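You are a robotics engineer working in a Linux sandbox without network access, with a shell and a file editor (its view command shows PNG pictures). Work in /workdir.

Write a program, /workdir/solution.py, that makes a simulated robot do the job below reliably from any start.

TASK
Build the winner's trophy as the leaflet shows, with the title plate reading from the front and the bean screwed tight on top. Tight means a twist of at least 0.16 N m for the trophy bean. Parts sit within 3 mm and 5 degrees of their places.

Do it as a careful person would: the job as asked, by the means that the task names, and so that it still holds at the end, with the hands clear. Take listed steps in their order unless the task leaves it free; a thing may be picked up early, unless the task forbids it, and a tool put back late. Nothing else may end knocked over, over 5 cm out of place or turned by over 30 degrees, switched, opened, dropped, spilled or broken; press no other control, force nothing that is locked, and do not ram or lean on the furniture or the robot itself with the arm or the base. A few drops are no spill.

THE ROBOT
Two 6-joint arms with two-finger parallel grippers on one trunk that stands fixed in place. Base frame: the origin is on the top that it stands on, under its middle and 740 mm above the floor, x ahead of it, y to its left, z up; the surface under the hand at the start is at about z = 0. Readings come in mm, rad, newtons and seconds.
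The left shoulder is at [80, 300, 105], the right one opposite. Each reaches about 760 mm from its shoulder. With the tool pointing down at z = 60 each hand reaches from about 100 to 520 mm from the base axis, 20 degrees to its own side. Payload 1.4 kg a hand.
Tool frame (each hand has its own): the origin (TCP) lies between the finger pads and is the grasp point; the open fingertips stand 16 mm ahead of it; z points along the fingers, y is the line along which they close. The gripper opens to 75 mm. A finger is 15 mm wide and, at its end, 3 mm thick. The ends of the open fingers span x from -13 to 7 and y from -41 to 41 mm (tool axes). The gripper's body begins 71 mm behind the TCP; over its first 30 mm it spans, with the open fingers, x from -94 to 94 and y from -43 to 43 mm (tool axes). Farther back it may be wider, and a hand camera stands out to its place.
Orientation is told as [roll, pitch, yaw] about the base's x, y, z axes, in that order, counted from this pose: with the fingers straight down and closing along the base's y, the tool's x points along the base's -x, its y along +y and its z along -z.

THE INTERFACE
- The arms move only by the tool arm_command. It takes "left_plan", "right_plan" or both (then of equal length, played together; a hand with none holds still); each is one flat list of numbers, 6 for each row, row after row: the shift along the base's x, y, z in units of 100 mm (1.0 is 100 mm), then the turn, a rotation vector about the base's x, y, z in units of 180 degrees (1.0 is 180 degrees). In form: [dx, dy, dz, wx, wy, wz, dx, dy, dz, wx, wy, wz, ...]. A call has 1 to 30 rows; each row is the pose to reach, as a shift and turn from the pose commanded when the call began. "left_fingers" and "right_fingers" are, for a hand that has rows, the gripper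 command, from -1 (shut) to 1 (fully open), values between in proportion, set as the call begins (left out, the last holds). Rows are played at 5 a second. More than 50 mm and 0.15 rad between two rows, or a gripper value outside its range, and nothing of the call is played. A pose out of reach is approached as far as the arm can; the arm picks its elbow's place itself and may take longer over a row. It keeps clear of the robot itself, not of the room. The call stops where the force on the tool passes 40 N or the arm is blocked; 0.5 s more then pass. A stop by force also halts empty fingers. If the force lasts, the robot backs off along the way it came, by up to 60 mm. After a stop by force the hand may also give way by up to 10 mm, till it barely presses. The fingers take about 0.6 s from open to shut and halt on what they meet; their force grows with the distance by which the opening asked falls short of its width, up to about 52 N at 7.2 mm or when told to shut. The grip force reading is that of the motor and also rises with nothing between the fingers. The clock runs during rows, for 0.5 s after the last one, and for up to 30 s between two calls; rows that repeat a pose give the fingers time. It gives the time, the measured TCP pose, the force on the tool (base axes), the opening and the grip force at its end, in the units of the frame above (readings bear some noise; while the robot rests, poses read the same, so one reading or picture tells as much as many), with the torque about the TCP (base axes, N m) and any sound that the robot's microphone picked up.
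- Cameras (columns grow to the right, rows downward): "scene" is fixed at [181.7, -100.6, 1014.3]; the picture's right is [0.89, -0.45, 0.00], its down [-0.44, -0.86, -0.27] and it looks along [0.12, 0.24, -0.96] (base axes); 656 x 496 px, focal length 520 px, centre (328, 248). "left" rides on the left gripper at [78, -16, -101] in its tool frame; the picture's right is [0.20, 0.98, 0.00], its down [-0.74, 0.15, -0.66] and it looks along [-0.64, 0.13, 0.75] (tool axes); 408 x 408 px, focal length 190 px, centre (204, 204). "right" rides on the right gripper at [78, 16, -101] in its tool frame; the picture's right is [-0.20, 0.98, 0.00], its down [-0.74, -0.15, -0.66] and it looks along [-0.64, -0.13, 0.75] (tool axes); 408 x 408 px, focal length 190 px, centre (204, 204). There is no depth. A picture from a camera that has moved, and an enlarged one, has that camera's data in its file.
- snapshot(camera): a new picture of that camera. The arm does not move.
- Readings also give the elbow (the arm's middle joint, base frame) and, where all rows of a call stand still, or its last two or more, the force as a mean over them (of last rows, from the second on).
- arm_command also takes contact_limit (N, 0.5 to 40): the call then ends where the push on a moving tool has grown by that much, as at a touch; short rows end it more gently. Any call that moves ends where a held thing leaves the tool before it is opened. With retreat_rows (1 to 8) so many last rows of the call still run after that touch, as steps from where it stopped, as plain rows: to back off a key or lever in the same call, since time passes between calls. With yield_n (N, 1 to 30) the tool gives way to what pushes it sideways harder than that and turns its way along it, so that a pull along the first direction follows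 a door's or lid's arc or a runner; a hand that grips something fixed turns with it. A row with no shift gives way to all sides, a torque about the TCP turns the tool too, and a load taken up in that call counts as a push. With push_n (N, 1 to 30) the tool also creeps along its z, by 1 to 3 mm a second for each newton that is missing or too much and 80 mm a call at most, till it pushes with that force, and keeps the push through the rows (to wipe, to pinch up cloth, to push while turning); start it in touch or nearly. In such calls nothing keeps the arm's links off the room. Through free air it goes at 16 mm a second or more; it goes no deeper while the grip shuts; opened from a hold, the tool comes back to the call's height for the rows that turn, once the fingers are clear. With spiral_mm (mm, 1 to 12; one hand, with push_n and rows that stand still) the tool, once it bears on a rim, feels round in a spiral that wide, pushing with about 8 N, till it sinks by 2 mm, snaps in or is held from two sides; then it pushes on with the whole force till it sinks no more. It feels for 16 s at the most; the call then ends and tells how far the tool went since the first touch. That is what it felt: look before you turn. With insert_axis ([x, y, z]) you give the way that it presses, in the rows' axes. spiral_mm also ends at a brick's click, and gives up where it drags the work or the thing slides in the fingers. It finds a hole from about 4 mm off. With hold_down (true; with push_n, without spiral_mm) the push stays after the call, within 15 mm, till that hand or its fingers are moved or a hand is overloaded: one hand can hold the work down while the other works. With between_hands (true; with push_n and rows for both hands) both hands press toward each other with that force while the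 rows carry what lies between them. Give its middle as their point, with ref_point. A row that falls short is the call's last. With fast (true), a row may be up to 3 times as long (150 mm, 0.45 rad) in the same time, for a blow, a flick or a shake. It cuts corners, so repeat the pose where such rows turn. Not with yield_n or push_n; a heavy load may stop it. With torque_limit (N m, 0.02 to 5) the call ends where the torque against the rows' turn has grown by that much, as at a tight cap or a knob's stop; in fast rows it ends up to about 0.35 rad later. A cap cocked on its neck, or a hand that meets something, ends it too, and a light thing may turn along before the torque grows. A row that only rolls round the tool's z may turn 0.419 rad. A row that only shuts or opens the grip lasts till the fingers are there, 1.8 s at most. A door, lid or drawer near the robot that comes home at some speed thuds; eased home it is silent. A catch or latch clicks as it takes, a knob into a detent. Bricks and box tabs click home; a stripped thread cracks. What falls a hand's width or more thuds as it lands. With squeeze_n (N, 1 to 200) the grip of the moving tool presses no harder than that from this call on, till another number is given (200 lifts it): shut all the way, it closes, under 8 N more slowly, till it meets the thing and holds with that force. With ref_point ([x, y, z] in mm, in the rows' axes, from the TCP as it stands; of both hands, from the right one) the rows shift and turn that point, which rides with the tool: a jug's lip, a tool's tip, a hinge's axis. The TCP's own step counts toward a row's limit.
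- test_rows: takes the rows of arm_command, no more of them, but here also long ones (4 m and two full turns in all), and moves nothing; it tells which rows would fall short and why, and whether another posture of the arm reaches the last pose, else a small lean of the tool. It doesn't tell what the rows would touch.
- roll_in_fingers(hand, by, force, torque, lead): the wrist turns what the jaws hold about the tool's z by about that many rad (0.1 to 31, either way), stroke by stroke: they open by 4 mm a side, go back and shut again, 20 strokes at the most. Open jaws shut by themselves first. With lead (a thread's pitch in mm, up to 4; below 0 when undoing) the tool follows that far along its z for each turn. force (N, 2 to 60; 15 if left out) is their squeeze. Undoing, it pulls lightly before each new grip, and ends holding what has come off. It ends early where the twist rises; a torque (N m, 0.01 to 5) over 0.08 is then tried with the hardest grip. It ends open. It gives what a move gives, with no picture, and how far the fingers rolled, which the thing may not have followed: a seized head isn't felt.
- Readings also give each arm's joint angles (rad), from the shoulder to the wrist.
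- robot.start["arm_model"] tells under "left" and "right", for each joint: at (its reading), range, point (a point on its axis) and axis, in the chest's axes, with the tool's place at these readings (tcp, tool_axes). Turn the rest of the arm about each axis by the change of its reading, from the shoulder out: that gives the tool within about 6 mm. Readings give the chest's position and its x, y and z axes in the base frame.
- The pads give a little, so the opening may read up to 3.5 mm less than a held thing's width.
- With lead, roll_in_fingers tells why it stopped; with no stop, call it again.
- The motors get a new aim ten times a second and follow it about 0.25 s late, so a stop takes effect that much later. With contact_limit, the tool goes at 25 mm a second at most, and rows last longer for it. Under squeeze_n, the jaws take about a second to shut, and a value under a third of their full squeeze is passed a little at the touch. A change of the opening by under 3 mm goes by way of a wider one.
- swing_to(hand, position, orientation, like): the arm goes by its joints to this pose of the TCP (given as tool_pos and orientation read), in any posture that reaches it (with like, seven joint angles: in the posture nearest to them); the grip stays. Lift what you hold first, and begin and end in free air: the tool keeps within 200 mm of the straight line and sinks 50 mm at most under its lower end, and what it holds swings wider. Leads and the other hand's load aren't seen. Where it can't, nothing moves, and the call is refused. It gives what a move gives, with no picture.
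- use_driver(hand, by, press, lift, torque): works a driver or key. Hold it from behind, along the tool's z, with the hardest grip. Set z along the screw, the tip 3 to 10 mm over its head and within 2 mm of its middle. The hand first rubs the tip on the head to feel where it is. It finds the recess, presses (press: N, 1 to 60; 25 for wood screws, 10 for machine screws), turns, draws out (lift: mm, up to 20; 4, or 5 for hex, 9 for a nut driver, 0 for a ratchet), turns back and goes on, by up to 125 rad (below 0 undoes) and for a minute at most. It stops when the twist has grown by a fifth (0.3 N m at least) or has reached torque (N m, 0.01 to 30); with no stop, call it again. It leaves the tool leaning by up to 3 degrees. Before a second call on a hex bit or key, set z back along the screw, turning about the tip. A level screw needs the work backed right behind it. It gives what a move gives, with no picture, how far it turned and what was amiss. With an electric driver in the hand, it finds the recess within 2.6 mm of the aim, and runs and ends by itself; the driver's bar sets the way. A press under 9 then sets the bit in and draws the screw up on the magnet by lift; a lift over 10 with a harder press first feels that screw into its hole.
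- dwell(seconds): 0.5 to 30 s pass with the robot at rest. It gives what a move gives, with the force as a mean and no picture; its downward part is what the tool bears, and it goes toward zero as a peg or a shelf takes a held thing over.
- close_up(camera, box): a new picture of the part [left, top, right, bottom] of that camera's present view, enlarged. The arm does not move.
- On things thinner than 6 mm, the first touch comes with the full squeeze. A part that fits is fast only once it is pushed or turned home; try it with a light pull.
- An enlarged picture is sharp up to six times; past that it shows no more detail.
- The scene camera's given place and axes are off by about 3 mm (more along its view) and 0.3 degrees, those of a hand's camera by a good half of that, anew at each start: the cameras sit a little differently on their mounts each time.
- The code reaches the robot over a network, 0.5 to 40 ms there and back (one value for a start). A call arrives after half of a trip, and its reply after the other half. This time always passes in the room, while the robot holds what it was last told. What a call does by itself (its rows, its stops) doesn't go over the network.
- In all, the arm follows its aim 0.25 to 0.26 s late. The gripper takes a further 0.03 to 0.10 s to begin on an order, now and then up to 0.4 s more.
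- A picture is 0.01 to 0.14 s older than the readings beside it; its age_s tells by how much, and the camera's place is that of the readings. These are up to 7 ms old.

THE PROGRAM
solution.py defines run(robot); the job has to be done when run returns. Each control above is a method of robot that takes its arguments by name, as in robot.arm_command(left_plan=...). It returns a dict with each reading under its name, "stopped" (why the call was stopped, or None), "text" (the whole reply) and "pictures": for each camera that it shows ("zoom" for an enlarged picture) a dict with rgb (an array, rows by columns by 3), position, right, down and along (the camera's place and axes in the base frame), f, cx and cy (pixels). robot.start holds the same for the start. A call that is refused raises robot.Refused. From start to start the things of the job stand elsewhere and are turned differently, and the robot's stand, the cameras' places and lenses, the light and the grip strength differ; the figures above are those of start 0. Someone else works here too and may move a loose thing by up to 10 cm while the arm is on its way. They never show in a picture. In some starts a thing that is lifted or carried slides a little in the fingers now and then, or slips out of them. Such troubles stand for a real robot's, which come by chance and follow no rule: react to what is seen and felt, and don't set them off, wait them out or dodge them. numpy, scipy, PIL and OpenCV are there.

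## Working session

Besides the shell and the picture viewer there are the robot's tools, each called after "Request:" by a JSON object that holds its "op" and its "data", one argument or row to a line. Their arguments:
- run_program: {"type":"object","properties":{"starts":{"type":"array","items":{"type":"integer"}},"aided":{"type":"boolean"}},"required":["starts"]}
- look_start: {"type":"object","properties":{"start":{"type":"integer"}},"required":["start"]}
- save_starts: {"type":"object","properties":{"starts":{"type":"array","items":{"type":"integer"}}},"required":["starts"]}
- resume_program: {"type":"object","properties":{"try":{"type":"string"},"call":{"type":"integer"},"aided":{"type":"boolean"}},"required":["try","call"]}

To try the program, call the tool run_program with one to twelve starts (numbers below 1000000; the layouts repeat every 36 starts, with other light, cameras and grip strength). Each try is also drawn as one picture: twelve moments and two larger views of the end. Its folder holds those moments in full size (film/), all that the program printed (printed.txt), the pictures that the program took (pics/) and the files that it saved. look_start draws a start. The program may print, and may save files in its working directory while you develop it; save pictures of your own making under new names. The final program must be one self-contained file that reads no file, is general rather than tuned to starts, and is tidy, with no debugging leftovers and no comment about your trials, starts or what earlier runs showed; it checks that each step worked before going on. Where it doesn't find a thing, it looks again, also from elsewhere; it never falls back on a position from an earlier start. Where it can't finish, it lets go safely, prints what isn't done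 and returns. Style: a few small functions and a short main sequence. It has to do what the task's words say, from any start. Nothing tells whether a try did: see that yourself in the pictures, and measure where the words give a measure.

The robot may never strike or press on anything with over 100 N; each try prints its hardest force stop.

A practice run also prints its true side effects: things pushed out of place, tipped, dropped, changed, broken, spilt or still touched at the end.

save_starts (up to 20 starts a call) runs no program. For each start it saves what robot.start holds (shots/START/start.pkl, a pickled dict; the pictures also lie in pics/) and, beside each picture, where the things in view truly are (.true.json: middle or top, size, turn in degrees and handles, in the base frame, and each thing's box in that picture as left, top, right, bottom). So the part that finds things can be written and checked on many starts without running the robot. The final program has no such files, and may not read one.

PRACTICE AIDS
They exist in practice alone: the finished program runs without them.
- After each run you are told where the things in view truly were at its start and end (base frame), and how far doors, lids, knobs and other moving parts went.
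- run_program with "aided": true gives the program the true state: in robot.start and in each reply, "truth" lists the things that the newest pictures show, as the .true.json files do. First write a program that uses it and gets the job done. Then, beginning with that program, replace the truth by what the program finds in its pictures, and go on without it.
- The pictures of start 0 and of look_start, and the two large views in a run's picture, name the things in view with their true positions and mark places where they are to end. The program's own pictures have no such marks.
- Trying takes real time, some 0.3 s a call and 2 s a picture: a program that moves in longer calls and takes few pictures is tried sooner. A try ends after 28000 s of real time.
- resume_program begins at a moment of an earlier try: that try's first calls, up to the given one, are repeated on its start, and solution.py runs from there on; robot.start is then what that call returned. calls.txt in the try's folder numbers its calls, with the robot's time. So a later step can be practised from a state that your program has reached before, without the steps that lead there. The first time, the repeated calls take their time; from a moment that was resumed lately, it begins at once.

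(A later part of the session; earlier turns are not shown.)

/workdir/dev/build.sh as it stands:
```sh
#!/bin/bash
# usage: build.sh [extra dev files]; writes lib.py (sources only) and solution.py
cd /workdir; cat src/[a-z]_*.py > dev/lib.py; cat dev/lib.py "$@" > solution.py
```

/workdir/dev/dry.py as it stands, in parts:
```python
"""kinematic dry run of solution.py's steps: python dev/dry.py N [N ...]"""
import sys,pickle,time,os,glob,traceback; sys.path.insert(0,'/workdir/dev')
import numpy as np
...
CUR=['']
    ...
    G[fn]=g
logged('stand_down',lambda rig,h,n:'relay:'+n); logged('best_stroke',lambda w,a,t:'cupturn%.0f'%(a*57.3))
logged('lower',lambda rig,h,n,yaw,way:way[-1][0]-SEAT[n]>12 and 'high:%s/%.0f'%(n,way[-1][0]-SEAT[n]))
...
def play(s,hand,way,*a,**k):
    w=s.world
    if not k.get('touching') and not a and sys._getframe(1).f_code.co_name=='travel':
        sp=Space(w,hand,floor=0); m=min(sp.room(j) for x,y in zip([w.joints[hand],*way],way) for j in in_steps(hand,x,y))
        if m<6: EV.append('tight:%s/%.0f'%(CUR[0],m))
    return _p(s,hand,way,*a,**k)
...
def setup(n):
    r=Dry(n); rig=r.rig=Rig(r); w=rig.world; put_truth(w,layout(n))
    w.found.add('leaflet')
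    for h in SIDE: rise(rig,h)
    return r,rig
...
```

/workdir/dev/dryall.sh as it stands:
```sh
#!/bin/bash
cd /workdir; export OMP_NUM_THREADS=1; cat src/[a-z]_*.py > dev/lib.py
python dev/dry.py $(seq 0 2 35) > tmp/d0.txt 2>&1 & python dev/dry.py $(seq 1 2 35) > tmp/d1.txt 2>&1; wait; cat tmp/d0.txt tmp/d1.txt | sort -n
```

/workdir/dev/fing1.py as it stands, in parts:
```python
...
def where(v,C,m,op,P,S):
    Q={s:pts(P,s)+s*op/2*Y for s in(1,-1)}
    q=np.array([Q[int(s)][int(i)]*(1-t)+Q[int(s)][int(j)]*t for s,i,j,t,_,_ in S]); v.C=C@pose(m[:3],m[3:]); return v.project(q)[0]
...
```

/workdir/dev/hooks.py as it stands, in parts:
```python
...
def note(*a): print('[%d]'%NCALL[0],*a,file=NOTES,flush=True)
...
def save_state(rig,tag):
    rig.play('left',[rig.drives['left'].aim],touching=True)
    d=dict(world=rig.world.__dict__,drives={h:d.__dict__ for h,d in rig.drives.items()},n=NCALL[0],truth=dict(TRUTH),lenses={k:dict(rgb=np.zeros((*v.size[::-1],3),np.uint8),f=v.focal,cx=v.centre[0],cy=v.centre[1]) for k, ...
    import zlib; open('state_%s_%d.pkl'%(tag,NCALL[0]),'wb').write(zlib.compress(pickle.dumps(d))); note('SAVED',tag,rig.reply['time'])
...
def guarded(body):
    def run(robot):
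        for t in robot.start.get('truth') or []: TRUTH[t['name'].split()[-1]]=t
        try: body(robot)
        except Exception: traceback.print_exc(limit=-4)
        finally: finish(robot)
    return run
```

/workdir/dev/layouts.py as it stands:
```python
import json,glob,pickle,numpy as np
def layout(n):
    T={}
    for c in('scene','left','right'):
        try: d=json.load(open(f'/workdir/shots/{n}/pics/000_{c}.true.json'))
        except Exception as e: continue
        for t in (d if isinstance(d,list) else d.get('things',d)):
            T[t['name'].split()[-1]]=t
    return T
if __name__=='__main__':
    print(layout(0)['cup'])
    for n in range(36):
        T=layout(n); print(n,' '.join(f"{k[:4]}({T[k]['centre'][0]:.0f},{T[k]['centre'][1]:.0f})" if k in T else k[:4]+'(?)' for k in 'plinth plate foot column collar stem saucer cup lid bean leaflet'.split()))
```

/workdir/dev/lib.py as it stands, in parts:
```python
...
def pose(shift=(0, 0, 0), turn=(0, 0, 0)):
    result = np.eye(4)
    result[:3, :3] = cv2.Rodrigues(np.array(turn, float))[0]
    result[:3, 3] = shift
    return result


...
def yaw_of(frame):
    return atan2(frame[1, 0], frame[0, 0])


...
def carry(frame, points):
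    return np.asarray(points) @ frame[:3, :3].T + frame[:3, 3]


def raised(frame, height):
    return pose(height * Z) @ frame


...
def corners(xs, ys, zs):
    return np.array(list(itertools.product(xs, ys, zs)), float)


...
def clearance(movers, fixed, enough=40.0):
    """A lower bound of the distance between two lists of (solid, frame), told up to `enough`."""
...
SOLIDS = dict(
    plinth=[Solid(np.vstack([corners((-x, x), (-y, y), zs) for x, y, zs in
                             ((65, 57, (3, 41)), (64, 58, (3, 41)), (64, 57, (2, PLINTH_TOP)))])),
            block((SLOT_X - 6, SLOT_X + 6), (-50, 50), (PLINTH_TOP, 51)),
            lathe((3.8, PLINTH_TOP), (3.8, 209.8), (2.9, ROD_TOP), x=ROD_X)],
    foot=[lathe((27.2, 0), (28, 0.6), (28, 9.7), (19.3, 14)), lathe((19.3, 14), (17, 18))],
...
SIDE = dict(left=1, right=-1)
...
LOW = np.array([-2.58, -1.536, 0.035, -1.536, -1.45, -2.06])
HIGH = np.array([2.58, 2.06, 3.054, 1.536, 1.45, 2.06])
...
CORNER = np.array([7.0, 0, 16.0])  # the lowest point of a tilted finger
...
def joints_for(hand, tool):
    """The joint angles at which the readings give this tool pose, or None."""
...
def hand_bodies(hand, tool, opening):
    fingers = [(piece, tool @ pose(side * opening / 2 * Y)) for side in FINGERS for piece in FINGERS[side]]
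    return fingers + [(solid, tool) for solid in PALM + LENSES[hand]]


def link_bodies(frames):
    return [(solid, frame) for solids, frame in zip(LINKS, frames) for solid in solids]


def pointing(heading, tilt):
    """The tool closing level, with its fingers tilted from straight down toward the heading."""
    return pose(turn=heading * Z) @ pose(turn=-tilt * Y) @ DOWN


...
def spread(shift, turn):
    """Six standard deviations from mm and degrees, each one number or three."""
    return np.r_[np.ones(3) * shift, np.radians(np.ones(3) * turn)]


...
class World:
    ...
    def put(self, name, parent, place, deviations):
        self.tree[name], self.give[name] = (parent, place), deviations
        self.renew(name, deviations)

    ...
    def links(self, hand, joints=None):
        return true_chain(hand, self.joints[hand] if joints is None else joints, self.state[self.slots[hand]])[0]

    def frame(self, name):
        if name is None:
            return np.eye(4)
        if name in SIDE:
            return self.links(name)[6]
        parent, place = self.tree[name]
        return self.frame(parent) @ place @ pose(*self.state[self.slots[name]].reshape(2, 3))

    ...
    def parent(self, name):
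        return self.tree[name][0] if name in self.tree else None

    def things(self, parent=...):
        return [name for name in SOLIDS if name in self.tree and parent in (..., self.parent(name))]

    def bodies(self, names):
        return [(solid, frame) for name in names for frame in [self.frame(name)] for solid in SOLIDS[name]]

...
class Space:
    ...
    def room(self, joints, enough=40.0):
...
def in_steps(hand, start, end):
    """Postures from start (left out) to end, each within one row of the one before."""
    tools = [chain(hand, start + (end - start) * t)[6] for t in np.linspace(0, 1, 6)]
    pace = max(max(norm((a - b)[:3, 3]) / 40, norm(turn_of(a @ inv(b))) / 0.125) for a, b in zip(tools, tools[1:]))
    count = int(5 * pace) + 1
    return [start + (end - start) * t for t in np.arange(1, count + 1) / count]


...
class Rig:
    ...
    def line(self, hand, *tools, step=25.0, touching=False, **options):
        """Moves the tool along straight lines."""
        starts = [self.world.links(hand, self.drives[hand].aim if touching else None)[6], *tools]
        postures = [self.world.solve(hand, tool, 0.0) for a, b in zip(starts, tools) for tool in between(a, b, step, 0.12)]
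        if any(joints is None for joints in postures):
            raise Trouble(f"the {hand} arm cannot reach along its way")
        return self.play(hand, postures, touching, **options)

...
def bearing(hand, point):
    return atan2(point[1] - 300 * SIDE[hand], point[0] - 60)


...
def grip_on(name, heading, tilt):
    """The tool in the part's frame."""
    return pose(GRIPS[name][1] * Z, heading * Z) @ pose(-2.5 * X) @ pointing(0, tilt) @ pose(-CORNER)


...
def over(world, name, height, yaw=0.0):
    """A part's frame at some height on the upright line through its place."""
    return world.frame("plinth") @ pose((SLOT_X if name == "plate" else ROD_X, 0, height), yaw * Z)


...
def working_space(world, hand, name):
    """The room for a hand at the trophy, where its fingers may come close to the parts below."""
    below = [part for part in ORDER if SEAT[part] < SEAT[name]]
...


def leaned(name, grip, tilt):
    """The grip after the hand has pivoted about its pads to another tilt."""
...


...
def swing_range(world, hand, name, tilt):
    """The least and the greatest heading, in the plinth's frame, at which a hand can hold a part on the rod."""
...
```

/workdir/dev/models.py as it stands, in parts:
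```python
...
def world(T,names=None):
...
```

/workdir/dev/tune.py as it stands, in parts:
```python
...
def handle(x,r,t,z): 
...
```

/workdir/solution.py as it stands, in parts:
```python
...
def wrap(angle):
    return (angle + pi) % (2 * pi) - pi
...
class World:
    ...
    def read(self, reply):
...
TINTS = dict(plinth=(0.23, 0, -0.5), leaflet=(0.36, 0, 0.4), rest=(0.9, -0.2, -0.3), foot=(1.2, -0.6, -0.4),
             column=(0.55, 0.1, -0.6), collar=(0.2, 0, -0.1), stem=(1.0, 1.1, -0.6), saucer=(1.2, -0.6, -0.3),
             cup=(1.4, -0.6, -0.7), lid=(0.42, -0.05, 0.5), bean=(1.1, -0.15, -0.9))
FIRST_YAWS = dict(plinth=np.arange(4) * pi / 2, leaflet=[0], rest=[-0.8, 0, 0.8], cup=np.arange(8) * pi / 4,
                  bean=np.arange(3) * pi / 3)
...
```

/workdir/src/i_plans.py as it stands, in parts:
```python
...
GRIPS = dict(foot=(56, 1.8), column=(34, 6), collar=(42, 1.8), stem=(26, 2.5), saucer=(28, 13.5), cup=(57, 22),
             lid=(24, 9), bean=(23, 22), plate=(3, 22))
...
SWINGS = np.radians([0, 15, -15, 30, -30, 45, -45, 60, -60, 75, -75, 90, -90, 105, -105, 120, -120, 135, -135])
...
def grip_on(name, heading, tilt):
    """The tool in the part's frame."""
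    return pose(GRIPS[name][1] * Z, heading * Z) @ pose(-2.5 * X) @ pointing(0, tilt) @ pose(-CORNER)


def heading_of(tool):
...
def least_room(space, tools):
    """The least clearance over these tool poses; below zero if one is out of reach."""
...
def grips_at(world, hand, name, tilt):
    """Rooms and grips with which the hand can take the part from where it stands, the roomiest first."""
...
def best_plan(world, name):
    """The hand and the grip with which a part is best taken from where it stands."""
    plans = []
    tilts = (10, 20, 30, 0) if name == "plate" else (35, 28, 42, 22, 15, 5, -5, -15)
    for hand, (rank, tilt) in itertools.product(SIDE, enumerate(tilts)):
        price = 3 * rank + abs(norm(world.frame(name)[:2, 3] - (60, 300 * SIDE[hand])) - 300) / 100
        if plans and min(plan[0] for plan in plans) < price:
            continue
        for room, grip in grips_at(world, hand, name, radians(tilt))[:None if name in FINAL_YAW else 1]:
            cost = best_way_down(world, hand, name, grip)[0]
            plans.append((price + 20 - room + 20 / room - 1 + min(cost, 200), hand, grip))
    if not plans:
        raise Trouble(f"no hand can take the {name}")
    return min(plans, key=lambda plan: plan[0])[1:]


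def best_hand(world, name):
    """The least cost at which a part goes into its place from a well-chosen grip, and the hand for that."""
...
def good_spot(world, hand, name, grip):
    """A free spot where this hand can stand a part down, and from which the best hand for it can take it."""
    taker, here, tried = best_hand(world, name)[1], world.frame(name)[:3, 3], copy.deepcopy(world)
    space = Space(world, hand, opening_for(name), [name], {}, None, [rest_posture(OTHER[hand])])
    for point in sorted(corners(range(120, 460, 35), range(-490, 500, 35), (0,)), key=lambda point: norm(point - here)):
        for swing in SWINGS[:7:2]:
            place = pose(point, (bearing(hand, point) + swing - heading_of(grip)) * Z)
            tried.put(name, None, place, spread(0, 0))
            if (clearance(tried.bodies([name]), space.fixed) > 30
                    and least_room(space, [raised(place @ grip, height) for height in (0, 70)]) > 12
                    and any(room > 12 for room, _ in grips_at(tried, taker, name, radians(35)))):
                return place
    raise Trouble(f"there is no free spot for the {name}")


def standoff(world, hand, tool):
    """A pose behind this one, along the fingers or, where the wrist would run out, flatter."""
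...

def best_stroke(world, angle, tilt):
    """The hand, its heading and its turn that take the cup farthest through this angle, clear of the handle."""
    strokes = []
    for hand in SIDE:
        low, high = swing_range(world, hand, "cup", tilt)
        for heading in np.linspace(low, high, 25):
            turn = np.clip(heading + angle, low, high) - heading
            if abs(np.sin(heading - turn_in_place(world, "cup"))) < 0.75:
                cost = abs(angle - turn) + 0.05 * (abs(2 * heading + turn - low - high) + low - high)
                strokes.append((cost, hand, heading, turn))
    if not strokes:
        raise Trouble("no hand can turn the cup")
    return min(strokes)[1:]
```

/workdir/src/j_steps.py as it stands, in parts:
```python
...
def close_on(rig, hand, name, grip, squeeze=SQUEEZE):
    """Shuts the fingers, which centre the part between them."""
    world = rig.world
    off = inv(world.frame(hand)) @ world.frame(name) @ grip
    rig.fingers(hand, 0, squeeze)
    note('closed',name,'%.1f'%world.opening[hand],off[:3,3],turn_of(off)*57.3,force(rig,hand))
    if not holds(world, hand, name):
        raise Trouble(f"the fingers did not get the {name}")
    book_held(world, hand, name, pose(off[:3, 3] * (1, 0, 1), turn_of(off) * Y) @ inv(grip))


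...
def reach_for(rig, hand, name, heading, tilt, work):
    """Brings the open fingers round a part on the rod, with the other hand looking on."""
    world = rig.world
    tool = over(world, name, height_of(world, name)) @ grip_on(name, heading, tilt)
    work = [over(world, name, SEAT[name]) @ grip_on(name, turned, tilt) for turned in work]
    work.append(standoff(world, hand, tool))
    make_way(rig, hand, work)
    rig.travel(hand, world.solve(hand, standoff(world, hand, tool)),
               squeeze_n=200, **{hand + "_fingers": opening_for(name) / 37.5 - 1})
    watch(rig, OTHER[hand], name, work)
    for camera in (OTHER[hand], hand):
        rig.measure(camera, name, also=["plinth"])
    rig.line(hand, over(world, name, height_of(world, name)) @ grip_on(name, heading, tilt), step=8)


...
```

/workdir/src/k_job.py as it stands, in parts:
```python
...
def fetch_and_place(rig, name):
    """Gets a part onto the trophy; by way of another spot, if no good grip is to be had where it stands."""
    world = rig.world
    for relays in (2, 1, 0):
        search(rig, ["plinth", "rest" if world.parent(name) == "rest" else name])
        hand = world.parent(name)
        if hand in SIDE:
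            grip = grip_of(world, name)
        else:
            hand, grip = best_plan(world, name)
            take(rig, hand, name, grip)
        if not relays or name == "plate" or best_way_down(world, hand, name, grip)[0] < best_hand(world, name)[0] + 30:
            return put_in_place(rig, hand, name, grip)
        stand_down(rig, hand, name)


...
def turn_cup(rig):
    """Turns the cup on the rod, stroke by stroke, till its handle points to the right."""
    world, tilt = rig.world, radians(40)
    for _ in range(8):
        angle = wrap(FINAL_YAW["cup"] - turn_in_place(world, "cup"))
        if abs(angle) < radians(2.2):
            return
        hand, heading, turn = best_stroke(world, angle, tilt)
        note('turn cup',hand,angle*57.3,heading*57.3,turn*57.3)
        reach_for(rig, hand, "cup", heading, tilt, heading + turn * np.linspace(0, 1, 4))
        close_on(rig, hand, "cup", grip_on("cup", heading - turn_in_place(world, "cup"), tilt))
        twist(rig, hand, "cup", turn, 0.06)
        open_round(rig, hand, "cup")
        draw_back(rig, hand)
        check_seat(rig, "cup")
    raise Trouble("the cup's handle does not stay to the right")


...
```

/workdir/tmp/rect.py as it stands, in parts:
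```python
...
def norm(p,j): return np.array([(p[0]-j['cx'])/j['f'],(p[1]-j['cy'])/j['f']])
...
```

```bash
cd /workdir; export OMP_NUM_THREADS=1; cat > tmp/t.py <<'E'
import sys; sys.path.insert(0,'/workdir/dev')
from dry import *
r,rig=setup(11); w=rig.world; name='foot'
w.put('plate','plinth',inv(w.frame('plinth'))@over(w,'plate',42),spread(1,1))
for hand in SIDE:
  sp=working_space(w,hand,name); line=over(w,name,0)
  for tilt in (57,65):
   for z in (49,80,110):
    out=[]
    for sw in (-90,-75,-60,-45,-30,0,30,45,60,75,90):
        T=over(w,name,z)@leaned(name,grip_on(name,bearing(hand,line[:3,3])-yaw_of(line)+radians(sw),radians(35)),radians(tilt))
        j=joints_for(hand,T)
        if j is None: out.append('none'); continue
        bad=np.where((j<LOW+.05)|(j>HIGH-.05))[0]
        fr=w.links(hand,j); hb=hand_bodies(hand,fr[6],sp.opening); L=link_bodies(fr)
        c={n:clearance(hb+L[1:],w.bodies([n])) for n in w.things() if n!=name}; c['self']=clearance(hb,L[:2])-7; c['floor']=clearance(hb+L[3:],sp.floor)
        k=min(c,key=c.get); out.append('lim%s'%bad if len(bad) else '%s%.0f'%(k[:4],c[k]))
    print(hand,tilt,z,' '.join('%9s'%o for o in out))
E
python tmp/t.py
```

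```text
left 57 49      none      none    cup-11     cup-7     plin1   plat-17   plat-20   plat-11    plat-2      none      none
left 57 80      none      none    plin11    plin11    plin11    plat11    plat11    plin11    plin11      none      none
left 57 110      none      none    plin25    plin26    plin26    plin26    plin26    plin26    plin25      none      none
left 65 49      none      none    cup-28    cup-17      cup1   plat-17   plat-23   plat-17   plat-10      none      none
left 65 80      none      none      cup0      cup1     cup18     plat8     plat7    plat11    plat18      none      none
left 65 110      none      none    plin28    plat27    plat27    plat26    plin28    plin28    plin28      none      none
right 57 49  lim[3 5]    lim[5]   plat-10    plat-1    self-5   plat-10   plat-15   plat-14     plat4    lim[5]  lim[3 5]
right 57 80  lim[3 5]    lim[5]    plin12    plin12    self-9    self-9    self-9    plin12    plin12    lim[5]  lim[3 5]
right 57 110  lim[3 5]  lim[3 5]    plin28    plin28    self13   self-20   self-10    plin28    plin28  lim[3 5]  lim[3 5]
right 65 49  lim[3 5]    lim[5]   plat-14    plat-7    plat-3   self-17   plat-18   plat-14     plat4    lim[5]  lim[3 5]
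right 65 80  lim[3 5]  lim[3 5]    plat14    plat20    self-7    self-8    self-7    plat12    plat14  lim[3 5]  lim[3 5]
right 65 110  lim[3 5]  lim[3 5]    plin29    plin28    self-5    self-9    self-5    plin29    plin29  lim[3 5]  lim[3 5]
```

```bash
cd /workdir; export OMP_NUM_THREADS=1; python - <<'E'
import sys; sys.path.insert(0,'dev'); from sub import sub
sub('src/i_plans.py',
'''    return pose(GRIPS[name][1] * Z, heading * Z) @ pose(-2.5 * X) @ pointing(0, tilt) @ pose(-CORNER)
''','''    side = (-1 if tilt < 0 else 1, 1, 1)
    return pose(GRIPS[name][1] * Z, heading * Z) @ pose(-2.5 * X * side) @ pointing(0, tilt) @ pose(-CORNER * side)
''',
'(35, 28, 42, 22, 15, 5, -5, -15)','(35, 28, 42, 22, 15, 0, -15, -24, -30)',
'''    taker, here, tried = best_hand(world, name)[1], world.frame(name)[:3, 3], copy.deepcopy(world)
''','''    here, tried = world.frame(name)[:3, 3], copy.deepcopy(world)
''',
'''    for point in sorted(corners(range(120, 460, 35), range(-490, 500, 35), (0,)), key=lambda point: norm(point - here)):
        for swing in SWINGS[:7:2]:
            place = pose(point, (bearing(hand, point) + swing - heading_of(grip)) * Z)
            tried.put(name, None, place, spread(0, 0))
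            if (clearance(tried.bodies([name]), space.fixed) > 30
                    and least_room(space, [raised(place @ grip, height) for height in (0, 70)]) > 12
                    and any(room > 12 for room, _ in grips_at(tried, taker, name, radians(35)))):
                return place
''','''    points = sorted(corners(range(120, 460, 35), range(-490, 500, 35), (0,)), key=lambda point: norm(point - here))
    for taker, point, swing in itertools.product((best_hand(world, name)[1], hand), points, (0, 0.5, -0.5)):
        place = pose(point, (bearing(hand, point) + swing - heading_of(grip)) * Z)
        tried.put(name, None, place, spread(0, 0))
        if (clearance(tried.bodies([name]), space.fixed) > 30
                and least_room(space, [raised(place @ grip, height) for height in (0, 70)]) > 10
                and any(room > 10 for room, _ in grips_at(tried, taker, name, radians(35)))):
            return place
''',
'''and from which the best hand for it can take it."""''','''to be taken well by the best hand for it, or by this one."""''')
sub('src/k_job.py','[0] < best_hand(world, name)[0] + 30','[0] < best_hand(world, name)[0] + 20 + 10 * (name == "cup")')
E
sed -i 's/^python dev\/dry.py/timeout 560 python dev\/dry.py/; s/& python/\& timeout 560 python/' dev/dryall.sh; time dev/dryall.sh | cut -c1-320
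```

```text
0 sim 420s calls 210 pics 99 cpu 27s visit:cup cupturn-91
1 sim 365s calls 178 pics 81 cpu 17s FAIL:foot:unknown@ visit:cup
2 sim 421s calls 217 pics 107 cpu 32s visit:cup cupturn144 tight:cup/-13 cupturn36
3 sim 440s calls 220 pics 102 cpu 23s visit:foot visit:cup cupturn-151 cupturn-55
4 sim 396s calls 198 pics 90 cpu 27s visit:cup
5 sim 395s calls 195 pics 89 cpu 19s visit:cup
6 sim 2027s calls 903 pics 500 cpu 153s high:foot/24 visit:cup cupturn98 tight:cup/0 cupturn14 P:Trouble with the cup: the cup's handle does not stay to the right FAIL:cup:the cup was tried too often@build_in
7 sim 388s calls 195 pics 90 cpu 21s visit:cup
8 sim 310s calls 157 pics 77 cpu 20s visit:cup FAIL:bean:unknown@
9 sim 384s calls 193 pics 90 cpu 19s visit:cup
10 sim 402s calls 197 pics 90 cpu 21s visit:cup
11 sim 397s calls 195 pics 89 cpu 23s high:foot/66 high:column/48 high:collar/14 visit:cup
12 sim 399s calls 196 pics 90 cpu 21s visit:cup
13 sim 396s calls 197 pics 91 cpu 21s visit:cup
14 sim 407s calls 205 pics 94 cpu 21s visit:cup relay:lid
15 sim 396s calls 198 pics 91 cpu 23s visit:cup
16 sim 398s calls 198 pics 91 cpu 28s visit:cup
17 sim 409s calls 198 pics 90 cpu 25s visit:cup
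18 sim 394s calls 195 pics 89 cpu 19s visit:cup
19 sim 451s calls 222 pics 106 cpu 27s visit:cup cupturn168 cupturn60
20 sim 442s calls 221 pics 101 cpu 23s visit:plate visit:foot visit:cup cupturn111 cupturn15
21 sim 387s calls 194 pics 89 cpu 20s visit:cup
22 sim 418s calls 200 pics 89 cpu 22s relay:foot visit:foot FAIL:stem:unknown@ visit:cup relay:bean
23 sim 408s calls 208 pics 95 cpu 27s relay:foot visit:cup
24 sim 393s calls 197 pics 90 cpu 23s visit:cup
25 sim 454s calls 224 pics 107 cpu 31s visit:cup cupturn115 cupturn13
26 sim 449s calls 220 pics 103 cpu 29s visit:foot visit:cup cupturn-104 cupturn-14
27 sim 444s calls 221 pics 104 cpu 36s visit:cup cupturn135 cupturn27
28 sim 401s calls 197 pics 89 cpu 23s visit:cup
29 sim 416s calls 208 pics 94 cpu 22s visit:foot visit:cup relay:bean
31 sim 412s calls 208 pics 95 cpu 22s relay:saucer tight:saucer/0 visit:cup
33 sim 465s calls 232 pics 110 cpu 28s relay:foot visit:cup cupturn-170 cupturn-62
35 sim 421s calls 208 pics 87 cpu 28s visit:plate relay:foot visit:cup
real	9m20.028s
user	16m24.225s
sys	0m0.302s
```

```bash
cd /workdir; export OMP_NUM_THREADS=1; python - <<'E'
import sys; sys.path.insert(0,'dev'); from sub import sub
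sub('dev/dry.py',"""        if m<6: EV.append('tight:%s/%.0f'%(CUR[0],m))""","""        if m<6:
            j=min((j for x,y in zip([w.joints[hand],*way],way) for j in in_steps(hand,x,y)),key=sp.room); fr=w.links(hand,j); hb=hand_bodies(hand,fr[6],sp.opening); L=link_bodies(fr)
            c={n:clearance(hb+L[1:],w.bodies([n])) for n in w.things() if w.parent(n)!=hand}; c['self']=clearance(hb,L[:2])-7; c['other']=clearance(hb+L[1:],sp.other)-14
            EV.append('tight:%s/%.0f(%s,%s,start %.0f end %.0f)'%(CUR[0],m,min(c,key=c.get),sys._getframe(2).f_code.co_name,sp.room(w.joints[hand]),sp.room(way[-1])))""")
E
cat > tmp/t.py <<'E'
import sys; sys.path.insert(0,'/workdir/dev')
from dry import *
for tilt in (28,35,42):
  print(tilt,[(h,'%.0f'%min(clearance(hand_bodies('left',pose(carry(pointing(radians(h),radians(tilt)),-b*Z))@grip_on('cup',radians(h),radians(tilt)),o),[(SOLIDS['cup'][1],np.eye(4))]) for o in (57,75) for b in ((0,10,20) if o==75 else (0,)))) for h in range(40,145,5)])
for n in (6,30,2):
  r,rig=setup(n); w=rig.world
  for h in SIDE: print(n,h,[(t,np.degrees(swing_range(w,h,'cup',radians(t))).round()) for t in (25,32,40,48,55)])
E
python tmp/t.py; python dev/dry.py 2 & python dev/dry.py 31; wait
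```

```text
28 [(40, '11'), (45, '9'), (50, '7'), (55, '5'), (60, '2'), (65, '-0'), (70, '-2'), (75, '-5'), (80, '-6'), (85, '-8'), (90, '-9'), (95, '-7'), (100, '-5'), (105, '-3'), (110, '-1'), (115, '1'), (120, '4'), (125, '6'), (130, '9'), (135, '11'), (140, '12')]
35 [(40, '13'), (45, '10'), (50, '8'), (55, '6'), (60, '4'), (65, '1'), (70, '-1'), (75, '-3'), (80, '-5'), (85, '-7'), (90, '-9'), (95, '-8'), (100, '-6'), (105, '-4'), (110, '-3'), (115, '-1'), (120, '1'), (125, '3'), (130, '6'), (135, '9'), (140, '11')]
42 [(40, '16'), (45, '13'), (50, '11'), (55, '9'), (60, '6'), (65, '4'), (70, '1'), (75, '-2'), (80, '-4'), (85, '-6'), (90, '-8'), (95, '-9'), (100, '-7'), (105, '-6'), (110, '-4'), (115, '-2'), (120, '-1'), (125, '1'), (130, '4'), (135, '6'), (140, '9')]
6 left [(25, array([-43.,  17.])), (32, array([-52.,  26.])), (40, array([-55.,  29.])), (48, array([-55.,  29.])), (55, array([-52.,  26.]))]
6 right [(25, array([65., 65.])), (32, array([65., 65.])), (40, array([65., 65.])), (48, array([53., 77.])), (55, array([ 29., 101.]))]
30 left [(25, array([-43.,  17.])), (32, array([-52.,  26.])), (40, array([-55.,  29.])), (48, array([-55.,  29.])), (55, array([-52.,  26.]))]
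30 right [(25, array([65., 65.])), (32, array([65., 65.])), (40, array([65., 65.])), (48, array([53., 77.])), (55, array([ 29., 101.]))]
2 left [(25, array([-82., -10.])), (32, array([-94.,   2.])), (40, array([-100.,    8.])), (48, array([-103.,   11.])), (55, array([-103.,   11.]))]
2 right [(25, array([37., 73.])), (32, array([13., 97.])), (40, array([  4., 106.])), (48, array([ -2., 112.])), (55, array([ -5., 115.]))]
31 sim 412s calls 208 pics 95 cpu 24s relay:saucer tight:saucer/0(self,stand_down,start -10 end 28) visit:cup
2 sim 421s calls 217 pics 107 cpu 28s visit:cup cupturn144 tight:cup/-13(other,visit,start -20 end 40) cupturn36
```

```bash
cd /workdir; export OMP_NUM_THREADS=1; python - <<'E'
import sys; sys.path.insert(0,'dev'); from sub import sub
sub('src/i_plans.py','''def best_stroke(world, angle, tilt):
    """The hand, its heading and its turn that take the cup farthest through this angle, clear of the handle."""
    strokes = []
    for hand in SIDE:
''','''def best_stroke(world, angle):
    """The hand, its tilt, heading and turn that take the cup farthest through this angle, clear of the handle."""
    strokes = []
    for hand, tilt in itertools.product(SIDE, np.radians([40, 55])):
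''','''< 0.75:
                cost = abs(angle - turn) + 0.05 * (abs(2 * heading + turn - low - high) + low - high)
                strokes.append((cost, hand, heading, turn))''','''< 0.78:
                cost = abs(angle - turn) + 0.02 * (abs(2 * heading + turn - low - high) + low - high + tilt)
                strokes.append((cost, hand, tilt, heading, turn))''')
sub('src/k_job.py','''    world, tilt = rig.world, radians(40)
''','''    world = rig.world
''','hand, heading, turn = best_stroke(world, angle, tilt)','hand, tilt, heading, turn = best_stroke(world, angle)')
sub('src/j_steps.py','''    work.append(standoff(world, hand, tool))
''','''    work += [standoff(world, hand, end) for end in (tool, work[-1])]
''')
sub('dev/dry.py','lambda w,a,t:','lambda w,a:')
E
dev/build.sh; python dev/dry.py 2 6 32 & python dev/dry.py 30 34 19; wait
cat > dev/full.py <<'E'
_build_in=build_in; _survey=survey
def errs(w):
    out=[]
    for n,t in TRUTH.items():
        if n in w.found and not w.parent(n) and n in TINTS:
            yaw=radians(t['yaw']+(90 if n in('plinth','plate','rest','leaflet') else 0)); F=pose([*t['centre'][:2],0],yaw*Z); F=F@pose(-10*X) if n=='cup' else F
            out.append('%s(%.0f%s)'%(n,norm((w.frame(n)-F)[:2,3]),'/%.0f'%(wrap(yaw_of(w.frame(n))-yaw)*57.3) if n in FIRST_YAWS else ''))
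    return ' '.join(out)
def survey(rig):
    _survey(rig); note('SURVEYED',errs(rig.world),'wall %.0f'%(time.time()-T0)); save_state(rig,'survey')
def build_in(rig,name):
    _build_in(rig,name); note('DONE',name,'wall %.0f'%(time.time()-T0)); save_state(rig,name)
_look_round=look_round
def look_round(rig,camera):
    r=_look_round(rig,camera); note('ROUND',camera,sorted(r),'| hunches',{k:np.round(v[1][:2]).tolist() for k,v in rig.world.hunches.items() if k not in rig.world.found},'|',errs(rig.world)); return r
T0=time.time()
run=guarded(run)
E
dev/build.sh dev/hooks.py dev/full.py; python -c "import ast;ast.parse(open('solution.py').read())"
```

```text
2 sim 414s calls 216 pics 106 cpu 28s visit:cup cupturn144 cupturn24
30 sim 444s calls 209 pics 95 cpu 35s high:foot/24 visit:foot visit:cup cupturn69
34 sim 392s calls 196 pics 90 cpu 21s visit:cup
6 sim 464s calls 220 pics 102 cpu 33s high:foot/24 visit:cup cupturn98 cupturn14
32 sim 386s calls 194 pics 89 cpu 19s visit:cup
19 sim 451s calls 222 pics 106 cpu 26s visit:cup cupturn168 cupturn54
```

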